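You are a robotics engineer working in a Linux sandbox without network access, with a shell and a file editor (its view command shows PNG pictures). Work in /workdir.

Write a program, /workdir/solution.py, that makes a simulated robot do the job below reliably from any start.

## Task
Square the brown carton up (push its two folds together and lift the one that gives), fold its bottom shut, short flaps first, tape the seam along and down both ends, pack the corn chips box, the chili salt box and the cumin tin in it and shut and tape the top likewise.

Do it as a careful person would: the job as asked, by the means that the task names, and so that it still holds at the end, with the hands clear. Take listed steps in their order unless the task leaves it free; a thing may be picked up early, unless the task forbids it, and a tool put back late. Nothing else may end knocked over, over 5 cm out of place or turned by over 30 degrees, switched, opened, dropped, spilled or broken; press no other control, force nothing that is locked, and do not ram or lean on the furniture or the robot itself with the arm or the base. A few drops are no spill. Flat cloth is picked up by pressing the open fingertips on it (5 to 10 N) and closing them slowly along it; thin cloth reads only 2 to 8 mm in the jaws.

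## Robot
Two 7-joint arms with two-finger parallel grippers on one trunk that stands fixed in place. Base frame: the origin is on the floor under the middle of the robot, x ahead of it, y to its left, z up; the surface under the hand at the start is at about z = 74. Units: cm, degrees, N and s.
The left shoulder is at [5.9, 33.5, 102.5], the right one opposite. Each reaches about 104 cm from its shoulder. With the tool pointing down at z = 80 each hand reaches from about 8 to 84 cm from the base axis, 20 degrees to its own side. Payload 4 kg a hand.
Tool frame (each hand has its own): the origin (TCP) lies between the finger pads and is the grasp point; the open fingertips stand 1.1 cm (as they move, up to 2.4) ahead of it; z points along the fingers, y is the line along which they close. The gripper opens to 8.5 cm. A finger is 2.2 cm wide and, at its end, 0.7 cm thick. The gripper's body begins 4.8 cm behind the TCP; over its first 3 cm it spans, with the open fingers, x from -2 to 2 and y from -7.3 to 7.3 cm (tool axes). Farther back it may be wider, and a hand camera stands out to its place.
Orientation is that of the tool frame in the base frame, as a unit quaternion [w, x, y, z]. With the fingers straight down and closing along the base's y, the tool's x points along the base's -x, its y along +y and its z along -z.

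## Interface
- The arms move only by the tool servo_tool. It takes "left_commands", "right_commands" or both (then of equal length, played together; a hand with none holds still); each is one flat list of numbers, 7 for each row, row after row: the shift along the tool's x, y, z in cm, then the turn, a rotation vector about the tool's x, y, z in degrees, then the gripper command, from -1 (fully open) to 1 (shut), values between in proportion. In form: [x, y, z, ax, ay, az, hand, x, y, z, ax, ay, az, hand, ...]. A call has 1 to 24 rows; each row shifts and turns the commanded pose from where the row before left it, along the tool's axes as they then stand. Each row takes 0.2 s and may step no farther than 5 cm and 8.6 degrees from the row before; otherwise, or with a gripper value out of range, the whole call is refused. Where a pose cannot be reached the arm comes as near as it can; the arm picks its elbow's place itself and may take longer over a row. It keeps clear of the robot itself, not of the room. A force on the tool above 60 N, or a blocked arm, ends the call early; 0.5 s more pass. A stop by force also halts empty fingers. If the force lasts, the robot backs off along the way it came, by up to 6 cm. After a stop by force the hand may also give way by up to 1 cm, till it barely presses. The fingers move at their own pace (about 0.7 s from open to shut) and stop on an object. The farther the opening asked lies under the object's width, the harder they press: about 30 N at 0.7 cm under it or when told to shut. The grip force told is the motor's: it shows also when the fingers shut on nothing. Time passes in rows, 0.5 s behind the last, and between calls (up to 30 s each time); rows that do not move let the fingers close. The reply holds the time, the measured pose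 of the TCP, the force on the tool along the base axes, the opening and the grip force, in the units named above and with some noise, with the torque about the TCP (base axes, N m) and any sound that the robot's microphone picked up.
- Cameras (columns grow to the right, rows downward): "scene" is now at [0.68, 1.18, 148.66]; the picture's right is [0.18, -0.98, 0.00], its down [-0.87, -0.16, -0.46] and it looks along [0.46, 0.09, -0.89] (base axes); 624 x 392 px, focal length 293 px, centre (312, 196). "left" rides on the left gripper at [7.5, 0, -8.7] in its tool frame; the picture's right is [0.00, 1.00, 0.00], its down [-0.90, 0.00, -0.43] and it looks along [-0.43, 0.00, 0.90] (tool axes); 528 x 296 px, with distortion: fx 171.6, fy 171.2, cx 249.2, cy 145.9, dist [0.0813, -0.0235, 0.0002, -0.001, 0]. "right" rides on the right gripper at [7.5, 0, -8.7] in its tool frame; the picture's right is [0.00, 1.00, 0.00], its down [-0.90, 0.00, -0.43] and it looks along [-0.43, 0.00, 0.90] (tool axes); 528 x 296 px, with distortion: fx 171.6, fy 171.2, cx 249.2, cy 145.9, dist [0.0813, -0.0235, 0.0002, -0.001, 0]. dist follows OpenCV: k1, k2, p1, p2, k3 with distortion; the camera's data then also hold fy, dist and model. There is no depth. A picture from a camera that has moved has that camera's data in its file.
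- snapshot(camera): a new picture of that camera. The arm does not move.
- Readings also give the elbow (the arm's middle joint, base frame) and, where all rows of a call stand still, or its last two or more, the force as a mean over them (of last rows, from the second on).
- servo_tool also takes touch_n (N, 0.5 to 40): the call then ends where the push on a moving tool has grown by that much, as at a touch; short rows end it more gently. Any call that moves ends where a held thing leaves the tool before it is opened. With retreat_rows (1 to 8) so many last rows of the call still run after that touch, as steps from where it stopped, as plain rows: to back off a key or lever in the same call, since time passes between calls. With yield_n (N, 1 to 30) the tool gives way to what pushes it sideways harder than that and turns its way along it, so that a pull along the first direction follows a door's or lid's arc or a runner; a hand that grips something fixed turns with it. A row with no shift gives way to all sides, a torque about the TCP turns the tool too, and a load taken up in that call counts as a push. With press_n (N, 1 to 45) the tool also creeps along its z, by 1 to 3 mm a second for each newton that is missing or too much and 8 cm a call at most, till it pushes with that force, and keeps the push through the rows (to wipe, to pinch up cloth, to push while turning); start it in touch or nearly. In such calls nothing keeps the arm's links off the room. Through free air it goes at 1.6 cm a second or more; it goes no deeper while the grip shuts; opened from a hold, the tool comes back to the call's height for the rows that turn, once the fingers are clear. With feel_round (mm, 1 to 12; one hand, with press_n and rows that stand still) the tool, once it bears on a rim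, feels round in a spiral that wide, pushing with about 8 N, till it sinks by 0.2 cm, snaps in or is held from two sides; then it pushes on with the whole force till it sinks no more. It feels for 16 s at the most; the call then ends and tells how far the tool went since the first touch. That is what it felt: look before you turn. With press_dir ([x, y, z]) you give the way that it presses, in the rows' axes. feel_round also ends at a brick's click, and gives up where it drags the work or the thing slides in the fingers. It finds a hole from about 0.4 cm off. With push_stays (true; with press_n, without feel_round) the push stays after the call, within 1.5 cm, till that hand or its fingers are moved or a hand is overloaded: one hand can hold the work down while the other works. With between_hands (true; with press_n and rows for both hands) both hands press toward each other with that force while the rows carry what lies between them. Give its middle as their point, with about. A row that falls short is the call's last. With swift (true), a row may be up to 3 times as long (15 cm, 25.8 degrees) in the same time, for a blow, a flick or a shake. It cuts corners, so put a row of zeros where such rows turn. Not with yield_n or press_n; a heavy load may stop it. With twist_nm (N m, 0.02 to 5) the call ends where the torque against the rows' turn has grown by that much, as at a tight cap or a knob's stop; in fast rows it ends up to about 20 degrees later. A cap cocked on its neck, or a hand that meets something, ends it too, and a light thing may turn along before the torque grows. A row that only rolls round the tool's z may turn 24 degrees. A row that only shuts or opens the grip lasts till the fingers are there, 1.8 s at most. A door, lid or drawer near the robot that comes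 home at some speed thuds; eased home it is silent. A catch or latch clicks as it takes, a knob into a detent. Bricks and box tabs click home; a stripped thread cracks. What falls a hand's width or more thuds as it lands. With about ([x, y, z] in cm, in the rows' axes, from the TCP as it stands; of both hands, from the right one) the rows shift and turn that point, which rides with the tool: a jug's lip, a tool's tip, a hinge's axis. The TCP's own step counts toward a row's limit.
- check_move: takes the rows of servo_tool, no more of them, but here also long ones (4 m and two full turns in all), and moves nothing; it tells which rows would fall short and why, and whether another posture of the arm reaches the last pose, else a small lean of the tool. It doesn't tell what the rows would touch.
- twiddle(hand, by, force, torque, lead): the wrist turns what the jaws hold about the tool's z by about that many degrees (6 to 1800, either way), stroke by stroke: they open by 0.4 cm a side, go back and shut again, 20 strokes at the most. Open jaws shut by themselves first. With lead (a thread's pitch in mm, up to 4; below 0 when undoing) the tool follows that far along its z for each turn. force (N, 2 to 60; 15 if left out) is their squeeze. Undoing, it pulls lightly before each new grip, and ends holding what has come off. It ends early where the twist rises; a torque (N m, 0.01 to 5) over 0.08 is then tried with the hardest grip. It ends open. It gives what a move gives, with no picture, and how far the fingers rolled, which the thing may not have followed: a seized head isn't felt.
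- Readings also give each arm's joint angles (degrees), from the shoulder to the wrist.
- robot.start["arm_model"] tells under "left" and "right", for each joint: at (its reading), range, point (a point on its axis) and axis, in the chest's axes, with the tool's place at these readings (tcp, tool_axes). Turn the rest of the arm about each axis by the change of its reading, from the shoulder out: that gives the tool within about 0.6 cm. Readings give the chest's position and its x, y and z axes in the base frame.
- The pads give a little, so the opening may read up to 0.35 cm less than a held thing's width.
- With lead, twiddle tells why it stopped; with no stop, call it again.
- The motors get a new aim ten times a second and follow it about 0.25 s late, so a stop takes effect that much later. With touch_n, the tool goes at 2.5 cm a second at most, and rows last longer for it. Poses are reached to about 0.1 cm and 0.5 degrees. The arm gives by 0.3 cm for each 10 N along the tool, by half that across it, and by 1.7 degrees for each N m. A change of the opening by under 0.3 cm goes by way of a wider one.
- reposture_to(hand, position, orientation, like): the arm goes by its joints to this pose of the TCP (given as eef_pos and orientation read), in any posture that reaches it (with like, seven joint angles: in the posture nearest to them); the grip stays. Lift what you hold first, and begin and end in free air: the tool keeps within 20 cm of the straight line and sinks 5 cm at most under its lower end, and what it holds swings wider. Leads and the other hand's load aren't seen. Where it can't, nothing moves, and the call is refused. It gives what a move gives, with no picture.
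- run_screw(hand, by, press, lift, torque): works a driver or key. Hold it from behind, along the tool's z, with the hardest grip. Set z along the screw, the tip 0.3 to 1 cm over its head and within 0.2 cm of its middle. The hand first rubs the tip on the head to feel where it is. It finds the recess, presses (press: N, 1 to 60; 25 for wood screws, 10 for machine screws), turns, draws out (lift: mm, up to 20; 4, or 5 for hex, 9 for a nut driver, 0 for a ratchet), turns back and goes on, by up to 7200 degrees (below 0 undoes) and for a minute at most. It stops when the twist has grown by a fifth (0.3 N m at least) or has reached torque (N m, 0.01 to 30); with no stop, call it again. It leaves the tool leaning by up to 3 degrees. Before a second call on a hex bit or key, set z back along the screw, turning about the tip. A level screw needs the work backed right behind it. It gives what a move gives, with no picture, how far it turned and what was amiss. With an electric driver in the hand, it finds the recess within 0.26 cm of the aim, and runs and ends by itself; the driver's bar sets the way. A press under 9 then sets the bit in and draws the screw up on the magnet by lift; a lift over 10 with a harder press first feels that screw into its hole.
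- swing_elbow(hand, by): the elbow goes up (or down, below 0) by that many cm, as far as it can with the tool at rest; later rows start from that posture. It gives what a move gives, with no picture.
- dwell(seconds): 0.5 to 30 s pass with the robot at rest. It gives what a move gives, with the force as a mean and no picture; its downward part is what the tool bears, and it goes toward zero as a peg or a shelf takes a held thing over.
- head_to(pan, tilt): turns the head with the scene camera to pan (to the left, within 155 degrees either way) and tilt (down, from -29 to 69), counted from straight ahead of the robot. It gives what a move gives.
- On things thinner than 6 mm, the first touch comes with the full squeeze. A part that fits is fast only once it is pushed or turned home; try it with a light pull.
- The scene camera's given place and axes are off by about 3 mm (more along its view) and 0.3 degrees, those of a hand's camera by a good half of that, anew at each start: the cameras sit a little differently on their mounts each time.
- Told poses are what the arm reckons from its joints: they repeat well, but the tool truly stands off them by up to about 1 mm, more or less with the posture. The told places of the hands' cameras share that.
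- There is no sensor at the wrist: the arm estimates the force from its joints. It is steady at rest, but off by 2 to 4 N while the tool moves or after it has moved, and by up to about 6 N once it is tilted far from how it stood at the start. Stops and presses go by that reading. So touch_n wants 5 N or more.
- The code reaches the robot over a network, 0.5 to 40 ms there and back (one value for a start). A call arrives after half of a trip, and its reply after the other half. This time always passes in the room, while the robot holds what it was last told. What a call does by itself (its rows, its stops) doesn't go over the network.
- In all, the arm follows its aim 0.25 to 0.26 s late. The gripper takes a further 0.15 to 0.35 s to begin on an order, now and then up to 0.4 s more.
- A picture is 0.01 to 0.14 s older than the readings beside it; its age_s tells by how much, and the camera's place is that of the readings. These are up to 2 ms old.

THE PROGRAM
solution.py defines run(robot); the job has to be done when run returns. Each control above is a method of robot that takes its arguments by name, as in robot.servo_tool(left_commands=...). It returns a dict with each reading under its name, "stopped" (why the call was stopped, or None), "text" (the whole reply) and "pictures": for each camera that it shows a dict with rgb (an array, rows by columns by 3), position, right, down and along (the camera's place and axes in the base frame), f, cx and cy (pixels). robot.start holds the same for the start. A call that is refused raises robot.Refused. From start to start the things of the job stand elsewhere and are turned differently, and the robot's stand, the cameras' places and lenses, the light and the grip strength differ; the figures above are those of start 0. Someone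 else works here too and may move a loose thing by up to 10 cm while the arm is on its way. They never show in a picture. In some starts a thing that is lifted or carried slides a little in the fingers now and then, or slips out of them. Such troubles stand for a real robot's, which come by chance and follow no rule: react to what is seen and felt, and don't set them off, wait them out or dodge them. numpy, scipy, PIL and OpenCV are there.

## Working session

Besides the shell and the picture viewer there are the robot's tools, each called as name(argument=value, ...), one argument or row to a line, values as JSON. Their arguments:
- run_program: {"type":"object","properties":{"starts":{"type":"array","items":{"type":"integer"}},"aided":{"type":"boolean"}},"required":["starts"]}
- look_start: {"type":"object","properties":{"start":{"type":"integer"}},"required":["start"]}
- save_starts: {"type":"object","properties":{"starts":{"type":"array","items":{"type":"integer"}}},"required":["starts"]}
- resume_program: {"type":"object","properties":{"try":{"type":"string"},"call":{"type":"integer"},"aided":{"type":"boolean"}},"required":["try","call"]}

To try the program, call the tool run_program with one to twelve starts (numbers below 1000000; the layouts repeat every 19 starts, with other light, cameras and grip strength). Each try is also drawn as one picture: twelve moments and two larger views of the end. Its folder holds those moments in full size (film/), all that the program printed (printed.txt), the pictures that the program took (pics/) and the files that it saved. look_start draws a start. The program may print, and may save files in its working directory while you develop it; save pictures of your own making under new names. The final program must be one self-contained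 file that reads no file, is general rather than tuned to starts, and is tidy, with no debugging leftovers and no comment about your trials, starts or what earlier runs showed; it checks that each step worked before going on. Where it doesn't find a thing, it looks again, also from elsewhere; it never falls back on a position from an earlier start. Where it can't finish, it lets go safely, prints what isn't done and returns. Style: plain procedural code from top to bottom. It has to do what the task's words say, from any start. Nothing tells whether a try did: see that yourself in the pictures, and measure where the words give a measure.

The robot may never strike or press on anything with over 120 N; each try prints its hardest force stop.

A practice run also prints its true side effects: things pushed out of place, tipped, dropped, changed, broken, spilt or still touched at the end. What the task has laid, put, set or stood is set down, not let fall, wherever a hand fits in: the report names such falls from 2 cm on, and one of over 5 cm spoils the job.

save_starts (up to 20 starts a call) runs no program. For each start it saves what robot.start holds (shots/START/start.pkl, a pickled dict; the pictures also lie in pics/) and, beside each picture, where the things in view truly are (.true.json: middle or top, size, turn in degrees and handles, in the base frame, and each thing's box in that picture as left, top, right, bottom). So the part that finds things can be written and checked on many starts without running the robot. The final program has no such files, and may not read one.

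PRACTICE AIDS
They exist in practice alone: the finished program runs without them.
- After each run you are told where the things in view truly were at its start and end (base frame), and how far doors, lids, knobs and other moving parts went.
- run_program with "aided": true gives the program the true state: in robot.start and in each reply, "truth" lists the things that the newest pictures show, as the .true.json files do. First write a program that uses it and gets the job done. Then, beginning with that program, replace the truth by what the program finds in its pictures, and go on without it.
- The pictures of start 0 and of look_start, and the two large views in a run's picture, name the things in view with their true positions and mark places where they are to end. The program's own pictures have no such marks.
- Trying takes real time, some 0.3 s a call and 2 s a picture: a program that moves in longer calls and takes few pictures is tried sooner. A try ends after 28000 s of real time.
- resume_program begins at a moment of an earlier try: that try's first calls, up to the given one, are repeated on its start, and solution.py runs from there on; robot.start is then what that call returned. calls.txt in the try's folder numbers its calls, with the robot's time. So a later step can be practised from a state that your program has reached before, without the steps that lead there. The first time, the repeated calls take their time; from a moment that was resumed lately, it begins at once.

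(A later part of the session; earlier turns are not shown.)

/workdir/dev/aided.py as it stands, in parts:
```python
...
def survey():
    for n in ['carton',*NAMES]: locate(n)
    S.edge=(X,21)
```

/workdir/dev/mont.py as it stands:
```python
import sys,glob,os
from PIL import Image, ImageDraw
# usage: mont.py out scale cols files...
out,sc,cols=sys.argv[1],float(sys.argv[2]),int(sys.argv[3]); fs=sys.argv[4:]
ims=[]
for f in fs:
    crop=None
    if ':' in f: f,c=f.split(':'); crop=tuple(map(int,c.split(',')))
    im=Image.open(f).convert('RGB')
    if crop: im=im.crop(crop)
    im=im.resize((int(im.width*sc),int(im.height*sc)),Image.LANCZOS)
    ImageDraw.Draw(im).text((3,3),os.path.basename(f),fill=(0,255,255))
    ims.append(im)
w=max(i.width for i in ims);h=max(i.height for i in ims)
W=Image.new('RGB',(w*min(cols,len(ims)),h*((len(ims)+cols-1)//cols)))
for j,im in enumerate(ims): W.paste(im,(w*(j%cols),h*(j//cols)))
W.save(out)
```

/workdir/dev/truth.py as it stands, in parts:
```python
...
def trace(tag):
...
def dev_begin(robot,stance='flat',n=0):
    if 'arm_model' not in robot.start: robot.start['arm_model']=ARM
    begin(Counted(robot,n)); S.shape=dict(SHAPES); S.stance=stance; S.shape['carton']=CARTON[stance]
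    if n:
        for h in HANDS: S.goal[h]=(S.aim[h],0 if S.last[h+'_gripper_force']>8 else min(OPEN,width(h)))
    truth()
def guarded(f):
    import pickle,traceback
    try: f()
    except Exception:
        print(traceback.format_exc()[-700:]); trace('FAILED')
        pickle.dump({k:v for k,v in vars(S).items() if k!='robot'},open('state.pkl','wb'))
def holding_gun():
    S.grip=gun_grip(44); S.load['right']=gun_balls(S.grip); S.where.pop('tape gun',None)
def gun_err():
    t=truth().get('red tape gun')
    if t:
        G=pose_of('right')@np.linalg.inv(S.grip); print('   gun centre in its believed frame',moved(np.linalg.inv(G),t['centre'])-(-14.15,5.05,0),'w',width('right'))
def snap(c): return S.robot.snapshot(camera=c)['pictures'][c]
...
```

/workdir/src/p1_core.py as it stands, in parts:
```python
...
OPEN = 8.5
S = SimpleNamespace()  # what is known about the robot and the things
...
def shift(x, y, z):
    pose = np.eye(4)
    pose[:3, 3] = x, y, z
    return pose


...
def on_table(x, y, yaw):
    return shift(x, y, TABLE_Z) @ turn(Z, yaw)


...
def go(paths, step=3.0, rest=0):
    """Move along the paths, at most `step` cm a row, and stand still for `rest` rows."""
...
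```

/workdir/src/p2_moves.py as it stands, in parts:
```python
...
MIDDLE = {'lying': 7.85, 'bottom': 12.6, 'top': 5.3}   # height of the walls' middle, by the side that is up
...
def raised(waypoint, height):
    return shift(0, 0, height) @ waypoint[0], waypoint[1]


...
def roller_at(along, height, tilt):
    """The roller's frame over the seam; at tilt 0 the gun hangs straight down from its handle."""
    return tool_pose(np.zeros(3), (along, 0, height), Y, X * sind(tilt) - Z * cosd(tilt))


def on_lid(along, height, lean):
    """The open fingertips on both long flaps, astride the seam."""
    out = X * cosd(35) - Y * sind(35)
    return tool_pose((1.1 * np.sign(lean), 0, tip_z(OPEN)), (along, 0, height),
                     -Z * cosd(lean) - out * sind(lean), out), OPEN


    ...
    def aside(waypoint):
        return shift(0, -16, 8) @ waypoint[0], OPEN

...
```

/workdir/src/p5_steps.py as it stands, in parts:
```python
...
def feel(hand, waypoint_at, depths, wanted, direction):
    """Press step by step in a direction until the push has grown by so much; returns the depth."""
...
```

```bash
cd /workdir && cat src/p5_steps.py; cat dev/truth.py dev/aided.py dev/mk.sh dev/last.sh; tail -60 solution.py
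```

```text
# ---------------------------------------------------------------- the steps

def approach(name, options, enough=3.6):
    """Bring the hands to the start of the best of the paths made for a thing's place, and look again.

    Returns those paths for the place where the thing is then seen.
    """
    for _ in range(4):
        before = S.where[name]
        chosen = best_plan(options(before), [name], enough)
        if not chosen:
            raise Failed(f'the arms cannot work on the {name} where it is')
        take_up(chosen)
        locate(name)
        distance, angle = apart(before, S.where[name])
        if distance < 2 and angle < 6:
            return options(S.where[name])[chosen.key]
    raise Failed(f'the {name} does not stay in its place')


def forces():
    return {hand: force(hand) for hand in HANDS}


def pushes(zero):
    """How hard each hand pushes, counted from an earlier reading."""
    return {hand: np.linalg.norm(force(hand) - zero[hand]) for hand in HANDS}


def feel(hand, waypoint_at, depths, wanted, direction):
    """Press step by step in a direction until the push has grown by so much; returns the depth."""
    go({hand: [waypoint_at(depths[0])]}, 0.5, 3)
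    zero = force(hand)
    for depth in depths[1:]:
        go({hand: [waypoint_at(depth)]}, 0.3, 3)
        trace(f'feel {depth:.2f}')
        if (zero - force(hand)) @ direction >= wanted:
            return depth
    raise Failed(f'the {hand} hand does not meet what it should')


def carton_is(stance, frame):
    S.stance, S.where['carton'], S.shape['carton'] = stance, frame, CARTON[stance]


def make_room():
    """Slide the flat carton to where the hands fit beside its folds, if they do not fit where it lies."""
    start = S.where['carton']
    here = best_plan(opening_options(start), ['carton'])
    if here and here.mark >= 2.5:
        return

    def marks(frame):
        yield best_plan(opening_options(frame), ['carton'], 3)
        yield plan(dragging_paths(start, frame), ['carton'])

    end = first_good(flat_places(), marks, 2.8, 30)
    if end is None:
        take_gun()
        lay_gun(choose_gun_place())
        end = first_good(flat_places(), marks, 2.8, 30)
    if end is None:
        raise Failed('there is no room to open the carton')
    paths = approach('carton', lambda frame: {0: dragging_paths(frame, end)})
    go(part(paths, 0, 2), 2)
    for hand, path in paths.items():
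        depth = feel(hand, lambda d: raised(path[2], -d), np.arange(-0.75, 1, 0.25), 6, -Z)
        paths[hand] = [raised(waypoint, -depth) for waypoint in path]
    go(part(paths, 2, -1), 0.8)
    trace('dragged')
    go(part(paths, -1), 1.5)
    carton_is('flat', end)
    locate('carton')


def square_up():
    paths = approach('carton', opening_options)
    go(part(paths, 0, 2), 2, 2)
    zero = forces()
    go(part(paths, 2, 3), 0.4)
    go(part(paths, 3, 5), 0.2, 2)
    trace('squeezed')
    if min(pushes(zero).values()) < 8:
        raise Failed('the folds are not between the hands')
    go(part(paths, 5, 9), 0.5)
    trace('lifted')
    go(part(paths, 9, 16), 0.8)
    trace('up')
    go(part(paths, 16, 17), 0.3)
    go(part(paths, 17, 19), 2)
    trace('hooked')
    go(part(paths, 19, 23), 0.8)
    trace('over')
    wait(20)
    go(part(paths, 23), 0.7)
    carton_is('lying', S.where['carton'] @ shift(12.4, 0, 0))
    locate('carton')
    trace('square')


def carry(options, stance):
    """Take the carton between both hands along one of the paths, and set it down."""
    paths = approach('carton', options)
    go(part(paths, 0, 2), 2, 2)
    zero = forces()
    go(part(paths, 2, 3), 0.4, 2)
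    trace('squeezed')
    if min(pushes(zero).values()) < 3:
        raise Failed('the carton is not between the hands')
    go(part(paths, 3, -3), 1.2)
    trace('carried')
    go(part(paths, -3, -2), 0.3, 1)
    go(part(paths, -2, -1), 0.6)
    go(part(paths, -1), 2)


def slide(end):
    distance, angle = apart(S.where['carton'], end)
    if distance > 1.5 or angle > 4:
        carry(lambda frame: sliding_options(frame, end, S.stance), S.stance)
        carton_is(S.stance, end)
        locate('carton')
        trace('slid')


def roll_over(rolls):
    """Roll the carton by quarter turns about its length and bring it to the sealing place."""
    slide(choose_rolling_place(S.where['carton'], rolls, S.sealing))
    for before, after, angle in rolls:
        carry(lambda frame: rolling_options(frame, before, after, angle), after)
        carton_is(after, S.where['carton'])
        locate('carton')
        trace('rolled')
    slide(S.sealing)


def bend(paths, deepest, seconds, limit):
    """Push two flaps along the paths, hold them at the deepest waypoint and let them go."""
    go(part(paths, 0, 2), 2, 2)
    zero = forces()
    for i in range(2, deepest + 1):
        go(part(paths, i, i + 1), 1.0)
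        trace(f'bend {i}')
        if max(pushes(zero).values()) > limit:
            break
    wait(seconds)
    go(part(paths, deepest + 1, -1), 1.0)
    go(part(paths, -1), 2)
    trace('bent')


def fold_flaps(spread):
    bend(approach('carton', lambda frame: {0: placed(frame, short_flap_paths(S.stance))}), 12, 18, 12)
    bend(approach('carton', lambda frame: {0: placed(frame, long_flap_paths(S.stance, spread))}), 11, 15, 12)


def gun_paths(frame, slant, jaws):
    pose = frame @ ROLLER @ gun_grip(slant)
    return {'right': [raised((pose, jaws), height) for height in (9, 0, 16)]}


def take_gun():
    path = approach('tape gun', lambda frame: {0: gun_paths(frame, 40, 5.5)})['right']
    go({'right': path[:2]}, 1.5)
    go({'right': [(path[1][0], 0)]}, rest=6)
    go({'right': [(path[2][0], 0)]}, 1.0, 2)
    trace('gun')
    if not 1.6 < width('right') < 2.8:
        raise Failed('the tape gun is not in the hand')
    S.grip = gun_grip(44)
    S.load['right'] = gun_balls(S.grip)
    del S.where['tape gun']


def lay_gun(frame):
    chosen = plan(gun_paths(frame, 40, 0))
    take_up(chosen)


def tape():
    lid = MIDDLE[S.stance] + 5.3
    paths = approach('carton', lambda frame: {0: placed(frame, taping_paths(S.stance, S.grip))})
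    trace('tape ready')


np.set_printoptions(precision=1, suppress=True, linewidth=200)
NAMES={'tape gun':'red tape gun','leaflet':'carton leaflet',**{n:n for n in GOODS}}
KNOWN={}
def truth():
    for t in S.last.get('truth',[]): KNOWN[t['name']]=t
    return {t['name']:t for t in S.last.get('truth',[])}
def true_carton():
    t=truth(); f=t.get('brown carton')
    if not f: return None
    k=t.get('brown carton back wall'); l=t.get('brown carton left wall'); r=t.get('brown carton right wall')
    c=np.array(f['centre'])
    if S.stance=='flat': pass
    elif S.stance=='lying': pass
    elif k: c=(c+k['centre'])/2
    elif l and r: c=(np.array(l['centre'])+r['centre'])/2
    else: c=np.array(t['brown carton inside'].get('centre') or t['brown carton inside']['top'])
    return on_table(c[0],c[1],f['yaw'])
def true_pose(name):
    if name=='carton': return true_carton()
    t=truth().get(NAMES[name])
    return t and on_table(*t['centre'][:2],t['yaw'])
def trace(tag):
    s=[];c=''
    for n,t in truth().items():
        if n=='brown carton': c=f"{t['centre']} y{t['yaw']:.0f} t{t['tilt']}".replace(', ',' ')
        elif 'now' in t:
            w=n.split()[2:]
            if w[0] in SHOWN or w[1]=='wall' and w[0]=='left': s.append((w[1][0]+(w[0][0] if w[0]!='back' else 'k').upper())+f"{t['now']:.0f}")
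    h=' '.join(x[7:] for x in S.heard); S.heard=[]
    print(tag,f"#{S.robot.n} t{S.last['time']:.0f}",c,' '.join(x for x in sorted(s) if x[2:] not in('0','-0')),np.round(force('left')).astype(int),np.round(force('right')).astype(int),h)
SHOWN=('left','right','front','back')
class Counted:
    def __init__(s,r,n): s.r=r; s.n=n; s.Refused=r.Refused; s.start=r.start
    def __getattr__(s,k):
        def f(**a):
            try: out=getattr(s.r,k)(**a)
            except s.Refused as e:
                print('refused',k,str(e)[:150]); raise
            finally: s.n+=1
            if out.get('stopped') and 'left the tool' not in out['stopped']: print('STOP',k,out['stopped'][:200])
            return out
        return f
def dev_begin(robot,stance='flat',n=0):
    if 'arm_model' not in robot.start: robot.start['arm_model']=ARM
    begin(Counted(robot,n)); S.shape=dict(SHAPES); S.stance=stance; S.shape['carton']=CARTON[stance]
    if n:
        for h in HANDS: S.goal[h]=(S.aim[h],0 if S.last[h+'_gripper_force']>8 else min(OPEN,width(h)))
    truth()
def guarded(f):
    import pickle,traceback
    try: f()
    except Exception:
        print(traceback.format_exc()[-700:]); trace('FAILED')
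        pickle.dump({k:v for k,v in vars(S).items() if k!='robot'},open('state.pkl','wb'))
def holding_gun():
    S.grip=gun_grip(44); S.load['right']=gun_balls(S.grip); S.where.pop('tape gun',None)
def gun_err():
    t=truth().get('red tape gun')
    if t:
        G=pose_of('right')@np.linalg.inv(S.grip); print('   gun centre in its believed frame',moved(np.linalg.inv(G),t['centre'])-(-14.15,5.05,0),'w',width('right'))
def snap(c): return S.robot.snapshot(camera=c)['pictures'][c]
SHOWN=('left','front','back')
def locate(name):
    p=true_pose(name)
    if p is None: print('not in view',name); return
    if name in S.where:
        d,a=apart(S.where[name],p)
        if d>1 or a>3: print(f'  {name} off by {d:.1f} cm {a:.0f} deg')
    S.where[name]=p
def survey():
    for n in ['carton',*NAMES]: locate(n)
    S.edge=(X,21)
#!/bin/bash
# usage: mk.sh  (main on stdin)
cd /workdir; cat src/p1_core.py src/p2_moves.py src/p3*.py src/p4_places.py src/p5_steps.py dev/arm.py dev/truth.py $EXTRA - 2>/dev/null > solution.py; python3 -m py_compile solution.py
#!/bin/bash
cd /workdir; date; D=$(ls -d runs/* | tail -1); echo $D; cut -c1-${W:-330} $D/printed.txt | tail -${N:-80}
F=$(ls $D/pics/*.png | grep -v /000_ | tail -${M:-12}); [ -n "$F" ] && python3 dev/mont.py view/a.png ${SC:-1} ${C:-3} $F
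            except s.Refused as e:
                print('refused',k,str(e)[:150]); raise
            finally: s.n+=1
            if out.get('stopped') and 'left the tool' not in out['stopped']: print('STOP',k,out['stopped'][:200])
            return out
        return f
def dev_begin(robot,stance='flat',n=0):
    if 'arm_model' not in robot.start: robot.start['arm_model']=ARM
    begin(Counted(robot,n)); S.shape=dict(SHAPES); S.stance=stance; S.shape['carton']=CARTON[stance]
    if n:
        for h in HANDS: S.goal[h]=(S.aim[h],0 if S.last[h+'_gripper_force']>8 else min(OPEN,width(h)))
    truth()
def guarded(f):
    import pickle,traceback
    try: f()
    except Exception:
        print(traceback.format_exc()[-700:]); trace('FAILED')
        pickle.dump({k:v for k,v in vars(S).items() if k!='robot'},open('state.pkl','wb'))
def holding_gun():
    S.grip=gun_grip(44); S.load['right']=gun_balls(S.grip); S.where.pop('tape gun',None)
def gun_err():
    t=truth().get('red tape gun')
    if t:
        G=pose_of('right')@np.linalg.inv(S.grip); print('   gun centre in its believed frame',moved(np.linalg.inv(G),t['centre'])-(-14.15,5.05,0),'w',width('right'))
def snap(c): return S.robot.snapshot(camera=c)['pictures'][c]
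SHOWN=('left','front','back')
def locate(name):
    p=true_pose(name)
    if p is None: print('not in view',name); return
    if name in S.where:
        d,a=apart(S.where[name],p)
        if d>1 or a>3: print(f'  {name} off by {d:.1f} cm {a:.0f} deg')
    S.where[name]=p
def survey():
    for n in ['carton',*NAMES]: locate(n)
    S.edge=(X,21)
def run(robot):
    dev_begin(robot,'bottom',118); survey(); holding_gun()
    def job():
        F=S.where['carton']; lid=MIDDLE[S.stance]+5.3; m=F[:3,0]
        def hold(s,z,lean): p,j=on_lid(s,lid+z,lean); return F@p,j
        def gun(s,z,t): return F@roller_at(s,lid+z,t)@S.grip,0
        gun_err()
        go({'left':[hold(6,1.5,15)]},1); trace('left')
        d=feel('left',lambda d:hold(6,-d,15),np.arange(-1.5,1.6,.5)[[0,3,4,5,6]],14,-Z)
        go({'right':[gun(-14.5,2,-12),gun(-14,-5,-12)]},1.5)
        s=feel('right',lambda s:gun(s,-5,-12),np.arange(-13.4,-11,.25),3.5,m); gun_err(); snap('scene')
        for z in(-3,-1,0,.7,1.4):
            go({'right':[gun(s,z,-12)]},.4,2); trace(f'up {z}')
        go({'right':[gun(-10.6,1.5,-12)]},.4); gun_err()
        z=-feel('right',lambda d:gun(-10.6,-d,-12),np.arange(-1.5,.1,.25),6,-Z)
        go({'right':[gun(-5,z,-12)]},.5,2); trace('top'); gun_err()
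        a=hold(6,0,15); k=hold(-6,0,-10); aside=lambda w:(F@shift(0,-16,8)@np.linalg.inv(F)@w[0],OPEN)
        go({'left':[raised(a,4)]},.7); go({'left':[aside(a),aside(k)]}); trace('left off')
        for s,t in((-1,-20),(3,-29),(8,-38)):
            go({'right':[gun(s,z,t)]},.5,2); trace(f'top {s}'); gun_err()
        snap('left'); snap('scene')
        go({'left':[raised(k,4),raised(k,1)]},2)
        d=feel('left',lambda d:hold(-6,-d,-10),[-.5,0,.3,.6,.9,1.2],14,-Z)
    guarded(job)
```

```bash
cd /workdir && EXTRA=dev/aided.py dev/mk.sh <<'EOF'
def run(robot):
    dev_begin(robot,'bottom',118); survey(); holding_gun(); S.where['leaflet']=on_table(75.8,-6.7,-99)
    def job():
        F=S.where['carton']; lid=MIDDLE[S.stance]+5.3; m=F[:3,0]
        def hold(s,z,lean): p,j=on_lid(s,lid+z,lean); return F@p,j
        def gun(s,z,t): return F@roller_at(s,lid+z,t)@S.grip,0
        gun_err()
        go({'left':[hold(6,-1.3,15)]},.7,2); trace('left')
        go({'right':[gun(-14.5,2,-12),gun(-14,-5,-12)]},1.5)
        s=feel('right',lambda s:gun(s,-5,-12),np.arange(-13.4,-11,.25),3.5,m); gun_err(); snap('scene')
        for z in(-3,-1,0,.7,1.4):
            go({'right':[gun(s,z,-12)]},.4,2); trace(f'up {z}')
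        go({'right':[gun(-10.6,1.5,-12)]},.4); gun_err()
        z=-feel('right',lambda d:gun(-10.6,-d,-12),np.arange(-1.5,.1,.25),6,-Z)
        go({'right':[gun(-5,z,-12)]},.5,2); trace('top'); gun_err()
        a=hold(6,0,15); k=hold(-6,0,-10); aside=lambda w:(F@shift(0,-16,8)@np.linalg.inv(F)@w[0],OPEN)
        go({'left':[raised(a,4)]},.7); go({'left':[aside(a),aside(k)]}); trace('left off')
        for s,t in((-1,-20),(3,-29),(8,-38)):
            go({'right':[gun(s,z,t)]},.5,2); trace(f'top {s}'); gun_err()
        snap('left'); snap('scene')
        go({'left':[raised(k,4),raised(k,1)]},2,2); trace('behind')
        for d in (0,.5,1.0,1.3):
            go({'left':[raised(k,-d)]},.4,3); trace(f'behind {d}')
        snap('scene'); snap('left')
    guarded(job)
EOF
```

```text
(no output)
```

resume_program(
  try="036_start0",
  call=118,
  aided=true,
)

```text
start 0: the program ran to its end; ended at 351 s after 35 calls; force stops 0; side effects: carton back bottom is still touched; carton front bottom is still touched; tape gun is still touched; picture: runs/038_start0/film.png
truly, at the start (base frame, cm): brown carton middle [39.3, -9.0, 74.2], turned -102.0 degrees; corn chips box middle [27.6, 12.2, 76.0], turned -76.0 degrees; brown carton inside top [35.0, -8.1, 81.8], turned -102.0 degrees; chili salt box middle [40.7, 17.2, 75.8], turned 5.0 degrees; cumin tin middle [50.2, 10.6, 75.9], turned -141.0 degrees; brown carton back top flap middle [44.9, -25.5, 75.1], turned to 0.0 degrees (shut 90.0, open 0.0); brown carton back wall middle [36.2, -23.7, 75.1], turned to 178.0 degrees (shut 90.0, open 0.0); brown carton front top flap middle [48.0, -10.9, 74.2], turned to 0.0 degrees (shut 90.0, open 0.0); brown carton left top flap middle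 [48.4, -7.4, 74.8], turned to 0.0 degrees (shut 90.0, open 0.0); brown carton left wall middle [40.1, -5.6, 74.8], turned to 2.0 degrees (shut 90.0, open 0.0); brown carton back bottom flap middle [27.5, -21.8, 75.1], turned to 0.0 degrees (shut 90.0, open 0.0); brown carton front bottom flap middle [30.7, -7.2, 74.2], turned to 0.0 degrees (shut 90.0, open 0.0); red tape gun middle [47.4, -52.3, 76.9], turned 25.0 degrees; carton leaflet middle [75.8, -6.7, 87.3], turned -99.0 degrees; brown carton left bottom flap middle [31.8, -3.8, 74.8], turned to 0.0 degrees (shut 90.0, open 0.0)
truly, at the end (base frame, cm): brown carton middle [31.5, -9.6, 86.6], turned -131.0 degrees; corn chips box middle [27.6, 12.2, 76.0], turned -76.0 degrees; brown carton inside top [37.3, -14.6, 91.1], turned -131.0 degrees; chili salt box middle [40.7, 17.2, 75.8], turned 5.0 degrees; cumin tin middle [50.2, 10.6, 75.9], turned -141.0 degrees; brown carton left bottom flap middle [42.2, -9.0, 91.2], turned to 91.1 degrees (shut 90.0, open 0.0); brown carton front bottom flap middle [34.4, -12.1, 91.7], turned to 90.4 degrees (shut 90.0, open 0.0); brown carton back bottom flap middle [40.4, -17.0, 91.7], turned to 90.4 degrees (shut 90.0, open 0.0); red tape gun middle [29.2, -24.1, 107.2], turned 50.0 degrees; brown carton left wall middle [44.7, -6.1, 86.6], turned to 90.8 degrees (shut 90.0, open 0.0); brown carton back wall middle [43.3, -19.5, 86.6], turned to 89.2 degrees (shut 90.0, open 0.0); brown carton right bottom flap middle [32.6, -20.1, 91.1], turned to 93.8 degrees (shut 90.0, open 0.0); brown carton front top flap middle [31.5, -9.7, 77.8], turned to 0.6 degrees (shut 90.0, open 0.0); brown carton right wall middle [30.1, -23.1, 86.6], turned to 90.8 degrees (shut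 90.0, open 0.0); brown carton right top flap middle [30.1, -23.0, 78.1], turned to 0.0 degrees (shut 90.0, open 0.0); carton leaflet middle [75.8, -6.7, 87.3], turned -99.0 degrees
truly, parts that move: brown carton back top flap turns from 90 (shut) to 0 (open) degrees: 0 at the start, 0 to 0.8 on the way, 0.6 at the end; brown carton back wall turns from 90 (shut) to 0 (open) degrees: 178 at the start, 89.2 to 178 on the way, 89.2 at the end; brown carton front top flap turns from 90 (shut) to 0 (open) degrees: 0 at the start, 0 to 1.3 on the way, 0.6 at the end; brown carton left top flap turns from 90 (shut) to 0 (open) degrees: 0 at the start, 0 to 0 on the way, -0 at the end; brown carton left wall turns from 90 (shut) to 0 (open) degrees: 2 at the start, 2 to 90.8 on the way, 90.8 at the end; brown carton back bottom flap turns from 90 (shut) to 0 (open) degrees: 0 at the start, 0 to 90.4 on the way, 90.4 at the end; brown carton front bottom flap turns from 90 (shut) to 0 (open) degrees: 0 at the start, 0 to 90.4 on the way, 90.4 at the end; brown carton left bottom flap turns from 90 (shut) to 0 (open) degrees: 0 at the start, 0 to 91.1 on the way, 91.1 at the end
tK1 wK90 wL90 [ 2  2 15] [ 2  1 -7] 
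feel -12.65 #124 t303 [31.4 -9.5 86.6] y-130 t90 bF90 bK90 bL91 tF1 tK1 wK90 wL90 [ 2  2 15] [ 2  2 -6] 
feel -12.40 #125 t305 [31.4 -9.5 86.6] y-130 t90 bF90 bK90 bL91 tF1 tK1 wK90 wL90 [ 1  2 14] [ 2  4 -7] 
feel -12.15 #126 t306 [31.4 -9.5 86.6] y-130 t90 bF90 bK90 bL91 tF1 tK1 wK90 wL90 [ 2  2 13] [ 3  4 -7] 
feel -11.90 #127 t307 [31.4 -9.5 86.6] y-130 t90 bF90 bK90 bL91 tF1 tK1 wK90 wL90 [ 1  3 14] [ 4  5 -7] rip
   gun centre in its believed frame [ 0.2 -0.1 -0. ] w 2.2
up -3 #129 t309 [31.4 -9.6 86.7] y-130 t90 bF90 bK90 bL91 tF1 tK1 wK89 wL91 [ 0  0 14] [ 4  4 -6] rip
up -1 #130 t311 [31.4 -9.6 86.7] y-131 t90 bF90 bK90 bL91 tF1 tK1 wK89 wL91 [ 1  0 14] [ 4  3 -6] rip
up 0 #131 t313 [31.5 -9.6 86.6] y-131 t90 bF90 bK90 bL91 tF1 tK1 wK89 wL91 [ 1  0 14] [ 2  4 -5] 
up 0.7 #132 t314 [31.5 -9.6 86.6] y-131 t90 bF90 bK90 bL91 tF1 tK1 wK89 wL91 [ 1  0 15] [ 1  0 -6] 
up 1.4 #133 t315 [31.5 -9.6 86.6] y-131 t90 bF90 bK90 bL91 tF1 tK1 wK89 wL91 [ 0  0 15] [ 1 -1 -7] 
   gun centre in its believed frame [ 0.2 -0.  -0.1] w 2.2
feel -1.25 #136 t319 [31.5 -9.6 86.6] y-131 t90 bF90 bK90 bL91 tF1 tK1 wK89 wL91 [ 0  0 14] [ 1  1 -3] 
feel -1.00 #137 t321 [31.5 -9.6 86.6] y-131 t90 bF90 bK90 bL91 tF1 tK1 wK89 wL91 [ 0  0 14] [0 1 3] rip
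top #138 t324 [31.5 -9.6 86.6] y-131 t90 bF90 bK90 bL91 tF1 tK1 wK89 wL91 [ 0 -1 14] [1 0 1] rip, rip
   gun centre in its believed frame [ 0.2 -0.1 -0.1] w 2.2
left off #141 t330 [31.4 -9.6 86.6] y-131 t90 bF90 bK90 bL91 tF1 wK89 wL91 [ 1  0 -1] [0 1 3] 
top -1 #142 t334 [31.4 -9.6 86.6] y-131 t90 bF90 bK90 bL91 tF1 wK89 wL91 [ 1  0 -1] [2 3 3] rip, rip
   gun centre in its believed frame [ 0.2 -0.2  0. ] w 2.2
top 3 #143 t338 [31.4 -9.6 86.6] y-131 t90 bF90 bK90 bL91 tF1 wK89 wL91 [ 2  0 -1] [0 2 2] rip, rip
   gun centre in its believed frame [ 0.1 -0.1 -0. ] w 2.2
top 8 #144 t342 [31.4 -9.6 86.6] y-131 t90 bF90 bK90 bL91 tF1 wK89 wL91 [1 1 0] [3 2 1] rip, rip, rip
   gun centre in its believed frame [ 0.1 -0.  -0. ] w 2.2
behind #147 t345 [31.4 -9.6 86.6] y-131 t90 bF90 bK90 bL91 tF1 wK89 wL91 [-1  1 -1] [3 1 1] 
behind 0 #148 t347 [31.4 -9.6 86.6] y-131 t90 bF90 bK90 bL91 tF1 wK89 wL91 [0 1 0] [4 2 0] 
behind 0.5 #149 t348 [31.5 -9.6 86.6] y-131 t90 bF90 bK90 bL91 tF1 wK89 wL91 [-1  1  4] [4 1 0] 
behind 1.0 #150 t350 [31.5 -9.6 86.6] y-131 t90 bF90 bK90 bL91 tF1 wK89 wL91 [-1  2 12] [3 1 0] 
behind 1.3 #151 t351 [31.5 -9.6 86.6] y-131 t90 bF90 bK90 bL91 tF1 wK89 wL91 [ 0  4 18] [3 1 0]
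```

```bash
cd /workdir && N=3 SC=1.3 C=2 dev/last.sh; ls runs/038_start0 runs/038_start0/film
```

```text
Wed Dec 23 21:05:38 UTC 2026
runs/038_start0
behind 0.5 #149 t348 [31.5 -9.6 86.6] y-131 t90 bF90 bK90 bL91 tF1 wK89 wL91 [-1  1  4] [4 1 0] 
behind 1.0 #150 t350 [31.5 -9.6 86.6] y-131 t90 bF90 bK90 bL91 tF1 wK89 wL91 [-1  2 12] [3 1 0] 
behind 1.3 #151 t351 [31.5 -9.6 86.6] y-131 t90 bF90 bK90 bL91 tF1 wK89 wL91 [ 0  4 18] [3 1 0] 
runs/038_start0:
calls.txt
film
film.png
pics
printed.txt
solution.py

runs/038_start0/film:
00_290s.png
01_306s.png
02_306s.png
03_307s.png
04_324s.png
05_324s.png
06_342s.png
07_342s.png
08_342s.png
09_351s.png
10_351s.png
11_351s.png
```

View /workdir/view/a.png

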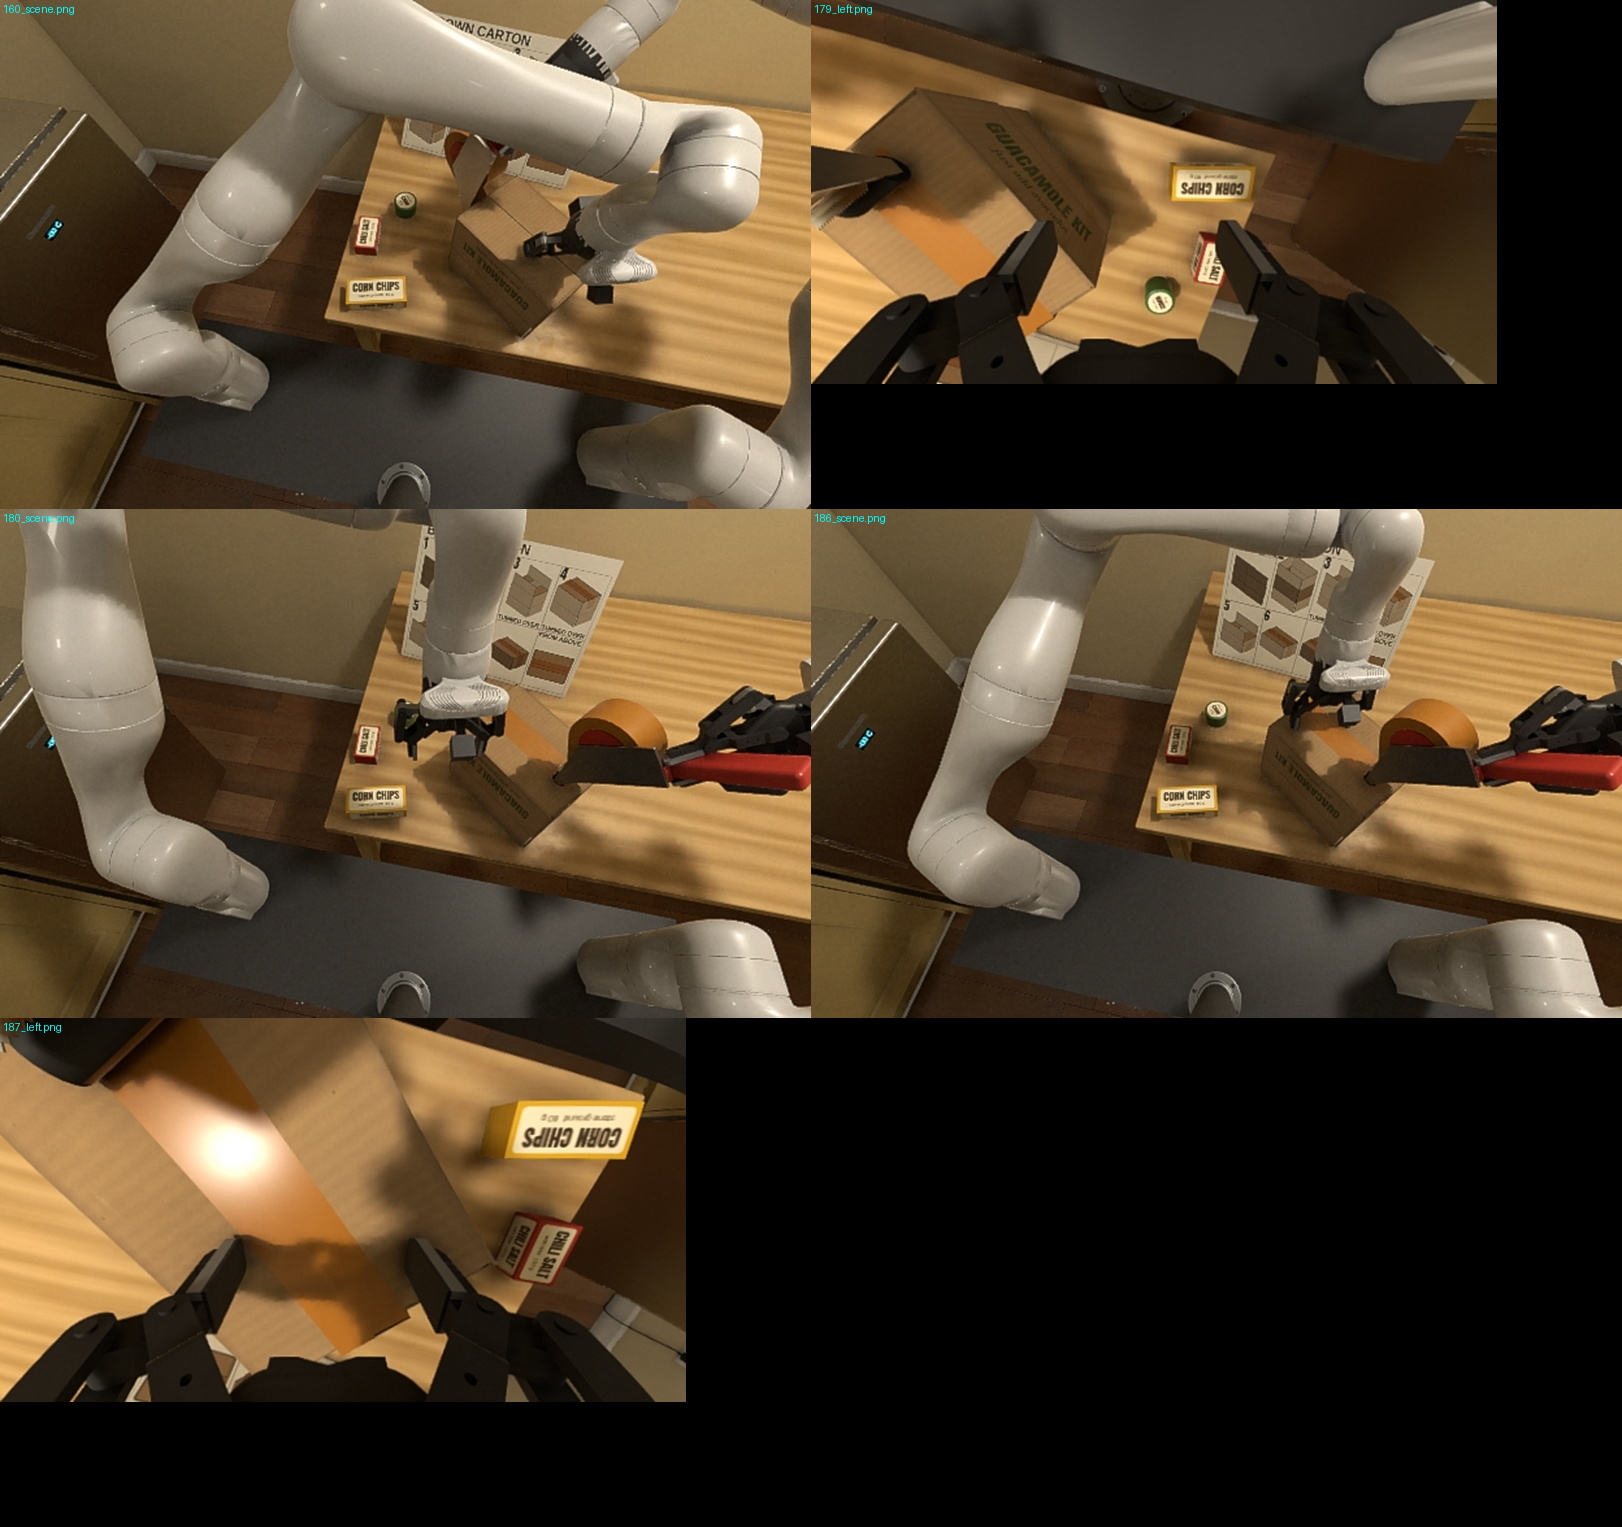

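```bash
cd /workdir && tail -4 runs/038_start0/calls.txt | cut -c1-150; EXTRA=dev/aided.py dev/mk.sh <<'EOF'
def run(robot):
    dev_begin(robot,'bottom',150); survey(); holding_gun(); S.where['leaflet']=on_table(75.8,-6.7,-99)
    def job():
        F=on_table(37.3,-14.4,-130); lid=MIDDLE[S.stance]+5.3; m=F[:3,0]
        def hold(s,z,lean): p,j=on_lid(s,lid+z,lean); return F@p,j
        def gun(s,z,t): return F@roller_at(s,lid+z,t)@S.grip,0
        S.goal['left']=hold(-6,-1,-10); S.goal['right']=gun(8,1,-38)
        z=1.0
        for s in (10,11.2):
            go({'right':[gun(s,z,-38)]},.5,2); trace(f'top {s}')
        for s,z in ((11.7,.85),(12.1,.55),(12.3,.1),(12.3,-1)):
            go({'right':[gun(s,z,-38)]},.3,3); trace(f'corner {s} {z}')
        gun_err()
        for s,z in ((12.1,-1),(11.9,-1),(11.9,-3),(11.9,-5)):
            go({'right':[gun(s,z,-38)]},.4,3); trace(f'leg {s} {z}')
        gun_err(); snap('scene'); snap('right')
        for t in (-30,-22,-14,-6,2):
            go({'right':[gun(12.2,-5,t)]},1,3); trace(f'tilt {t}'); gun_err()
        snap('scene')
    guarded(job)
EOF
```

```text
150 349.7 s servo_tool
151 351.0 s servo_tool
152 351.1 s snapshot
153 351.1 s snapshot
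```

resume_program(
  try="038_start0",
  call=150,
  aided=true,
)

```text
start 0: the program ran to its end; ended at 376 s after 18 calls; force stops 0; side effects: carton back bottom is still touched; carton front bottom is still touched; tape gun is still touched; picture: runs/039_start0/film.png
truly, at the start (base frame, cm): brown carton middle [39.3, -9.0, 74.2], turned -102.0 degrees; corn chips box middle [27.6, 12.2, 76.0], turned -76.0 degrees; brown carton inside top [35.0, -8.1, 81.8], turned -102.0 degrees; chili salt box middle [40.7, 17.2, 75.8], turned 5.0 degrees; cumin tin middle [50.2, 10.6, 75.9], turned -141.0 degrees; brown carton back top flap middle [44.9, -25.5, 75.1], turned to 0.0 degrees (shut 90.0, open 0.0); brown carton back wall middle [36.2, -23.7, 75.1], turned to 178.0 degrees (shut 90.0, open 0.0); brown carton front top flap middle [48.0, -10.9, 74.2], turned to 0.0 degrees (shut 90.0, open 0.0); brown carton left top flap middle [48.4, -7.4, 74.8], turned to 0.0 degrees (shut 90.0, open 0.0); brown carton left wall middle [40.1, -5.6, 74.8], turned to 2.0 degrees (shut 90.0, open 0.0); brown carton back bottom flap middle [27.5, -21.8, 75.1], turned to 0.0 degrees (shut 90.0, open 0.0); brown carton front bottom flap middle [30.7, -7.2, 74.2], turned to 0.0 degrees (shut 90.0, open 0.0); red tape gun middle [47.4, -52.3, 76.9], turned 25.0 degrees; carton leaflet middle [75.8, -6.7, 87.3], turned -99.0 degrees; brown carton left bottom flap middle [31.8, -3.8, 74.8], turned to 0.0 degrees (shut 90.0, open 0.0)
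truly, at the end (base frame, cm): brown carton middle [31.4, -9.6, 86.6], turned -131.0 degrees; corn chips box middle [27.6, 12.2, 76.0], turned -76.0 degrees; brown carton inside top [37.2, -14.6, 91.1], turned -131.0 degrees; chili salt box middle [40.7, 17.2, 75.8], turned 5.0 degrees; cumin tin middle [50.2, 10.6, 75.9], turned -141.0 degrees; brown carton left bottom flap middle [42.2, -8.9, 91.2], turned to 91.8 degrees (shut 90.0, open 0.0); brown carton front bottom flap middle [34.3, -12.0, 91.7], turned to 90.5 degrees (shut 90.0, open 0.0); red tape gun middle [32.7, -19.4, 103.8], turned -130.0 degrees; brown carton back bottom flap middle [40.3, -16.9, 91.7], turned to 90.4 degrees (shut 90.0, open 0.0); brown carton left wall middle [44.6, -6.0, 86.6], turned to 90.9 degrees (shut 90.0, open 0.0); brown carton back wall middle [43.2, -19.4, 86.6], turned to 89.1 degrees (shut 90.0, open 0.0); brown carton right bottom flap middle [32.4, -20.1, 90.2], turned to 107.2 degrees (shut 90.0, open 0.0); brown carton left top flap middle [44.6, -6.0, 78.1], turned to -0.0 degrees (shut 90.0, open 0.0); brown carton front top flap middle [31.5, -9.6, 77.7], turned to 1.3 degrees (shut 90.0, open 0.0); brown carton right wall middle [30.1, -23.0, 86.6], turned to 90.9 degrees (shut 90.0, open 0.0); brown carton back top flap middle [43.2, -19.4, 77.8], turned to 0.3 degrees (shut 90.0, open 0.0)
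truly, parts that move: brown carton back top flap turns from 90 (shut) to 0 (open) degrees: 0 at the start, 0 to 2.1 on the way, 0.3 at the end; brown carton back wall turns from 90 (shut) to 0 (open) degrees: 178 at the start, 89.1 to 178 on the way, 89.1 at the end; brown carton front top flap turns from 90 (shut) to 0 (open) degrees: 0 at the start, -0.4 to 1.3 on the way, 1.3 at the end; brown carton left top flap turns from 90 (shut) to 0 (open) degrees: 0 at the start, 0 to 0 on the way, -0 at the end; brown carton left wall turns from 90 (shut) to 0 (open) degrees: 2 at the start, 2 to 90.9 on the way, 90.9 at the end; brown carton back bottom flap turns from 90 (shut) to 0 (open) degrees: 0 at the start, 0 to 90.4 on the way, 90.4 at the end; brown carton front bottom flap turns from 90 (shut) to 0 (open) degrees: 0 at the start, 0 to 90.5 on the way, 90.5 at the end; brown carton left bottom flap turns from 90 (shut) to 0 (open) degrees: 0 at the start, 0 to 91.8 on the way, 91.8 at the end
not in view leaflet
top 10 #151 t352 [31.5 -9.7 86.6] y-131 t90 bF90 bK90 bL91 tK2 wK89 wL91 [ 0  4 26] [1 2 3] rip
top 11.2 #152 t353 [31.5 -9.7 86.6] y-131 t90 bF90 bK90 bL91 tK2 wK89 wL91 [ 0  4 26] [1 0 3] 
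corner 11.7 0.85 #153 t355 [31.6 -9.7 86.6] y-131 t90 bF90 bK90 bL91 tK2 wK89 wL91 [-1  4 26] [-1 -1 -3] 
corner 12.1 0.55 #154 t356 [31.5 -9.7 86.6] y-131 t90 bF90 bK90 bL91 tK2 wK89 wL91 [ 0  3 26] [ 1  1 -4] 
corner 12.3 0.1 #155 t358 [31.5 -9.7 86.6] y-131 t90 bF90 bK90 bL91 tK2 wK89 wL91 [ 0  3 26] [ 1 -2 -4] 
corner 12.3 -1 #156 t360 [31.5 -9.7 86.6] y-131 t90 bF90 bK90 bL91 tK2 wK89 wL91 [ 0  3 26] [ 1 -1 -4] 
   gun centre in its believed frame [ 0.2 -0.1 -0. ] w 2.2
leg 12.1 -1 #157 t361 [31.5 -9.7 86.6] y-131 t90 bF90 bK90 bL91 tK2 wK89 wL91 [ 0  3 26] [ 1  0 -4] 
leg 11.9 -1 #158 t362 [31.5 -9.7 86.6] y-131 t90 bF90 bK90 bL91 tK2 wK89 wL91 [-1  3 26] [ 1 -2 -5] 
leg 11.9 -3 #159 t364 [31.5 -9.7 86.6] y-131 t90 bF90 bK90 bL92 tK2 wK89 wL91 [ 0  5 26] [-7 -6  9] snap, rip, snap
leg 11.9 -5 #160 t367 [31.6 -9.7 86.6] y-131 t90 bF90 bK90 bL92 tK2 wK89 wL91 [ 2  4 25] [-11 -11  29] rip, snap
   gun centre in its believed frame [-0.9 -0.1  0.1] w 2.2
tilt -30 #163 t368 [31.6 -9.7 86.6] y-131 t90 bF90 bK90 bL92 tK2 wK89 wL91 [ 1  4 25] [-11 -14  31] 
   gun centre in its believed frame [-0.9 -0.1  0. ] w 2.2
tilt -22 #164 t370 [31.5 -9.7 86.6] y-131 t90 bF90 bK90 bL92 tK2 wK89 wL91 [ 1  5 26] [-12 -15  47] 
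   gun centre in its believed frame [-0.9 -0.1  0.1] w 2.2
tilt -14 #165 t372 [31.5 -9.7 86.6] y-131 t90 bF90 bK90 bL92 tK2 wK89 wL91 [ 1  4 26] [ -8 -12  54] 
   gun centre in its believed frame [-1.  -0.2  0.1] w 2.23
tilt -6 #166 t374 [31.4 -9.6 86.6] y-131 t90 bF90 bK90 bL92 tF1 tK1 wK89 wL91 [ 0  3 25] [ 2 -5 54] 
   gun centre in its believed frame [-0.9 -0.3  0.1] w 2.39
tilt 2 #167 t375 [31.4 -9.6 86.6] y-131 t90 bF90 bK90 bL92 tF1 wK89 wL91 [-1  3 26] [ 4  0 52] 
   gun centre in its believed frame [-1.  -0.5  0.1] w 2.57
```

```bash
cd /workdir && N=1 SC=1.3 C=2 dev/last.sh; ls runs/039_start0/film
```

```text
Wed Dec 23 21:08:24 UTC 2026
runs/039_start0
   gun centre in its believed frame [-1.  -0.5  0.1] w 2.57
00_290s.png
01_306s.png
02_306s.png
03_324s.png
04_342s.png
05_342s.png
06_360s.png
07_360s.png
08_367s.png
09_375s.png
10_375s.png
11_376s.png
```

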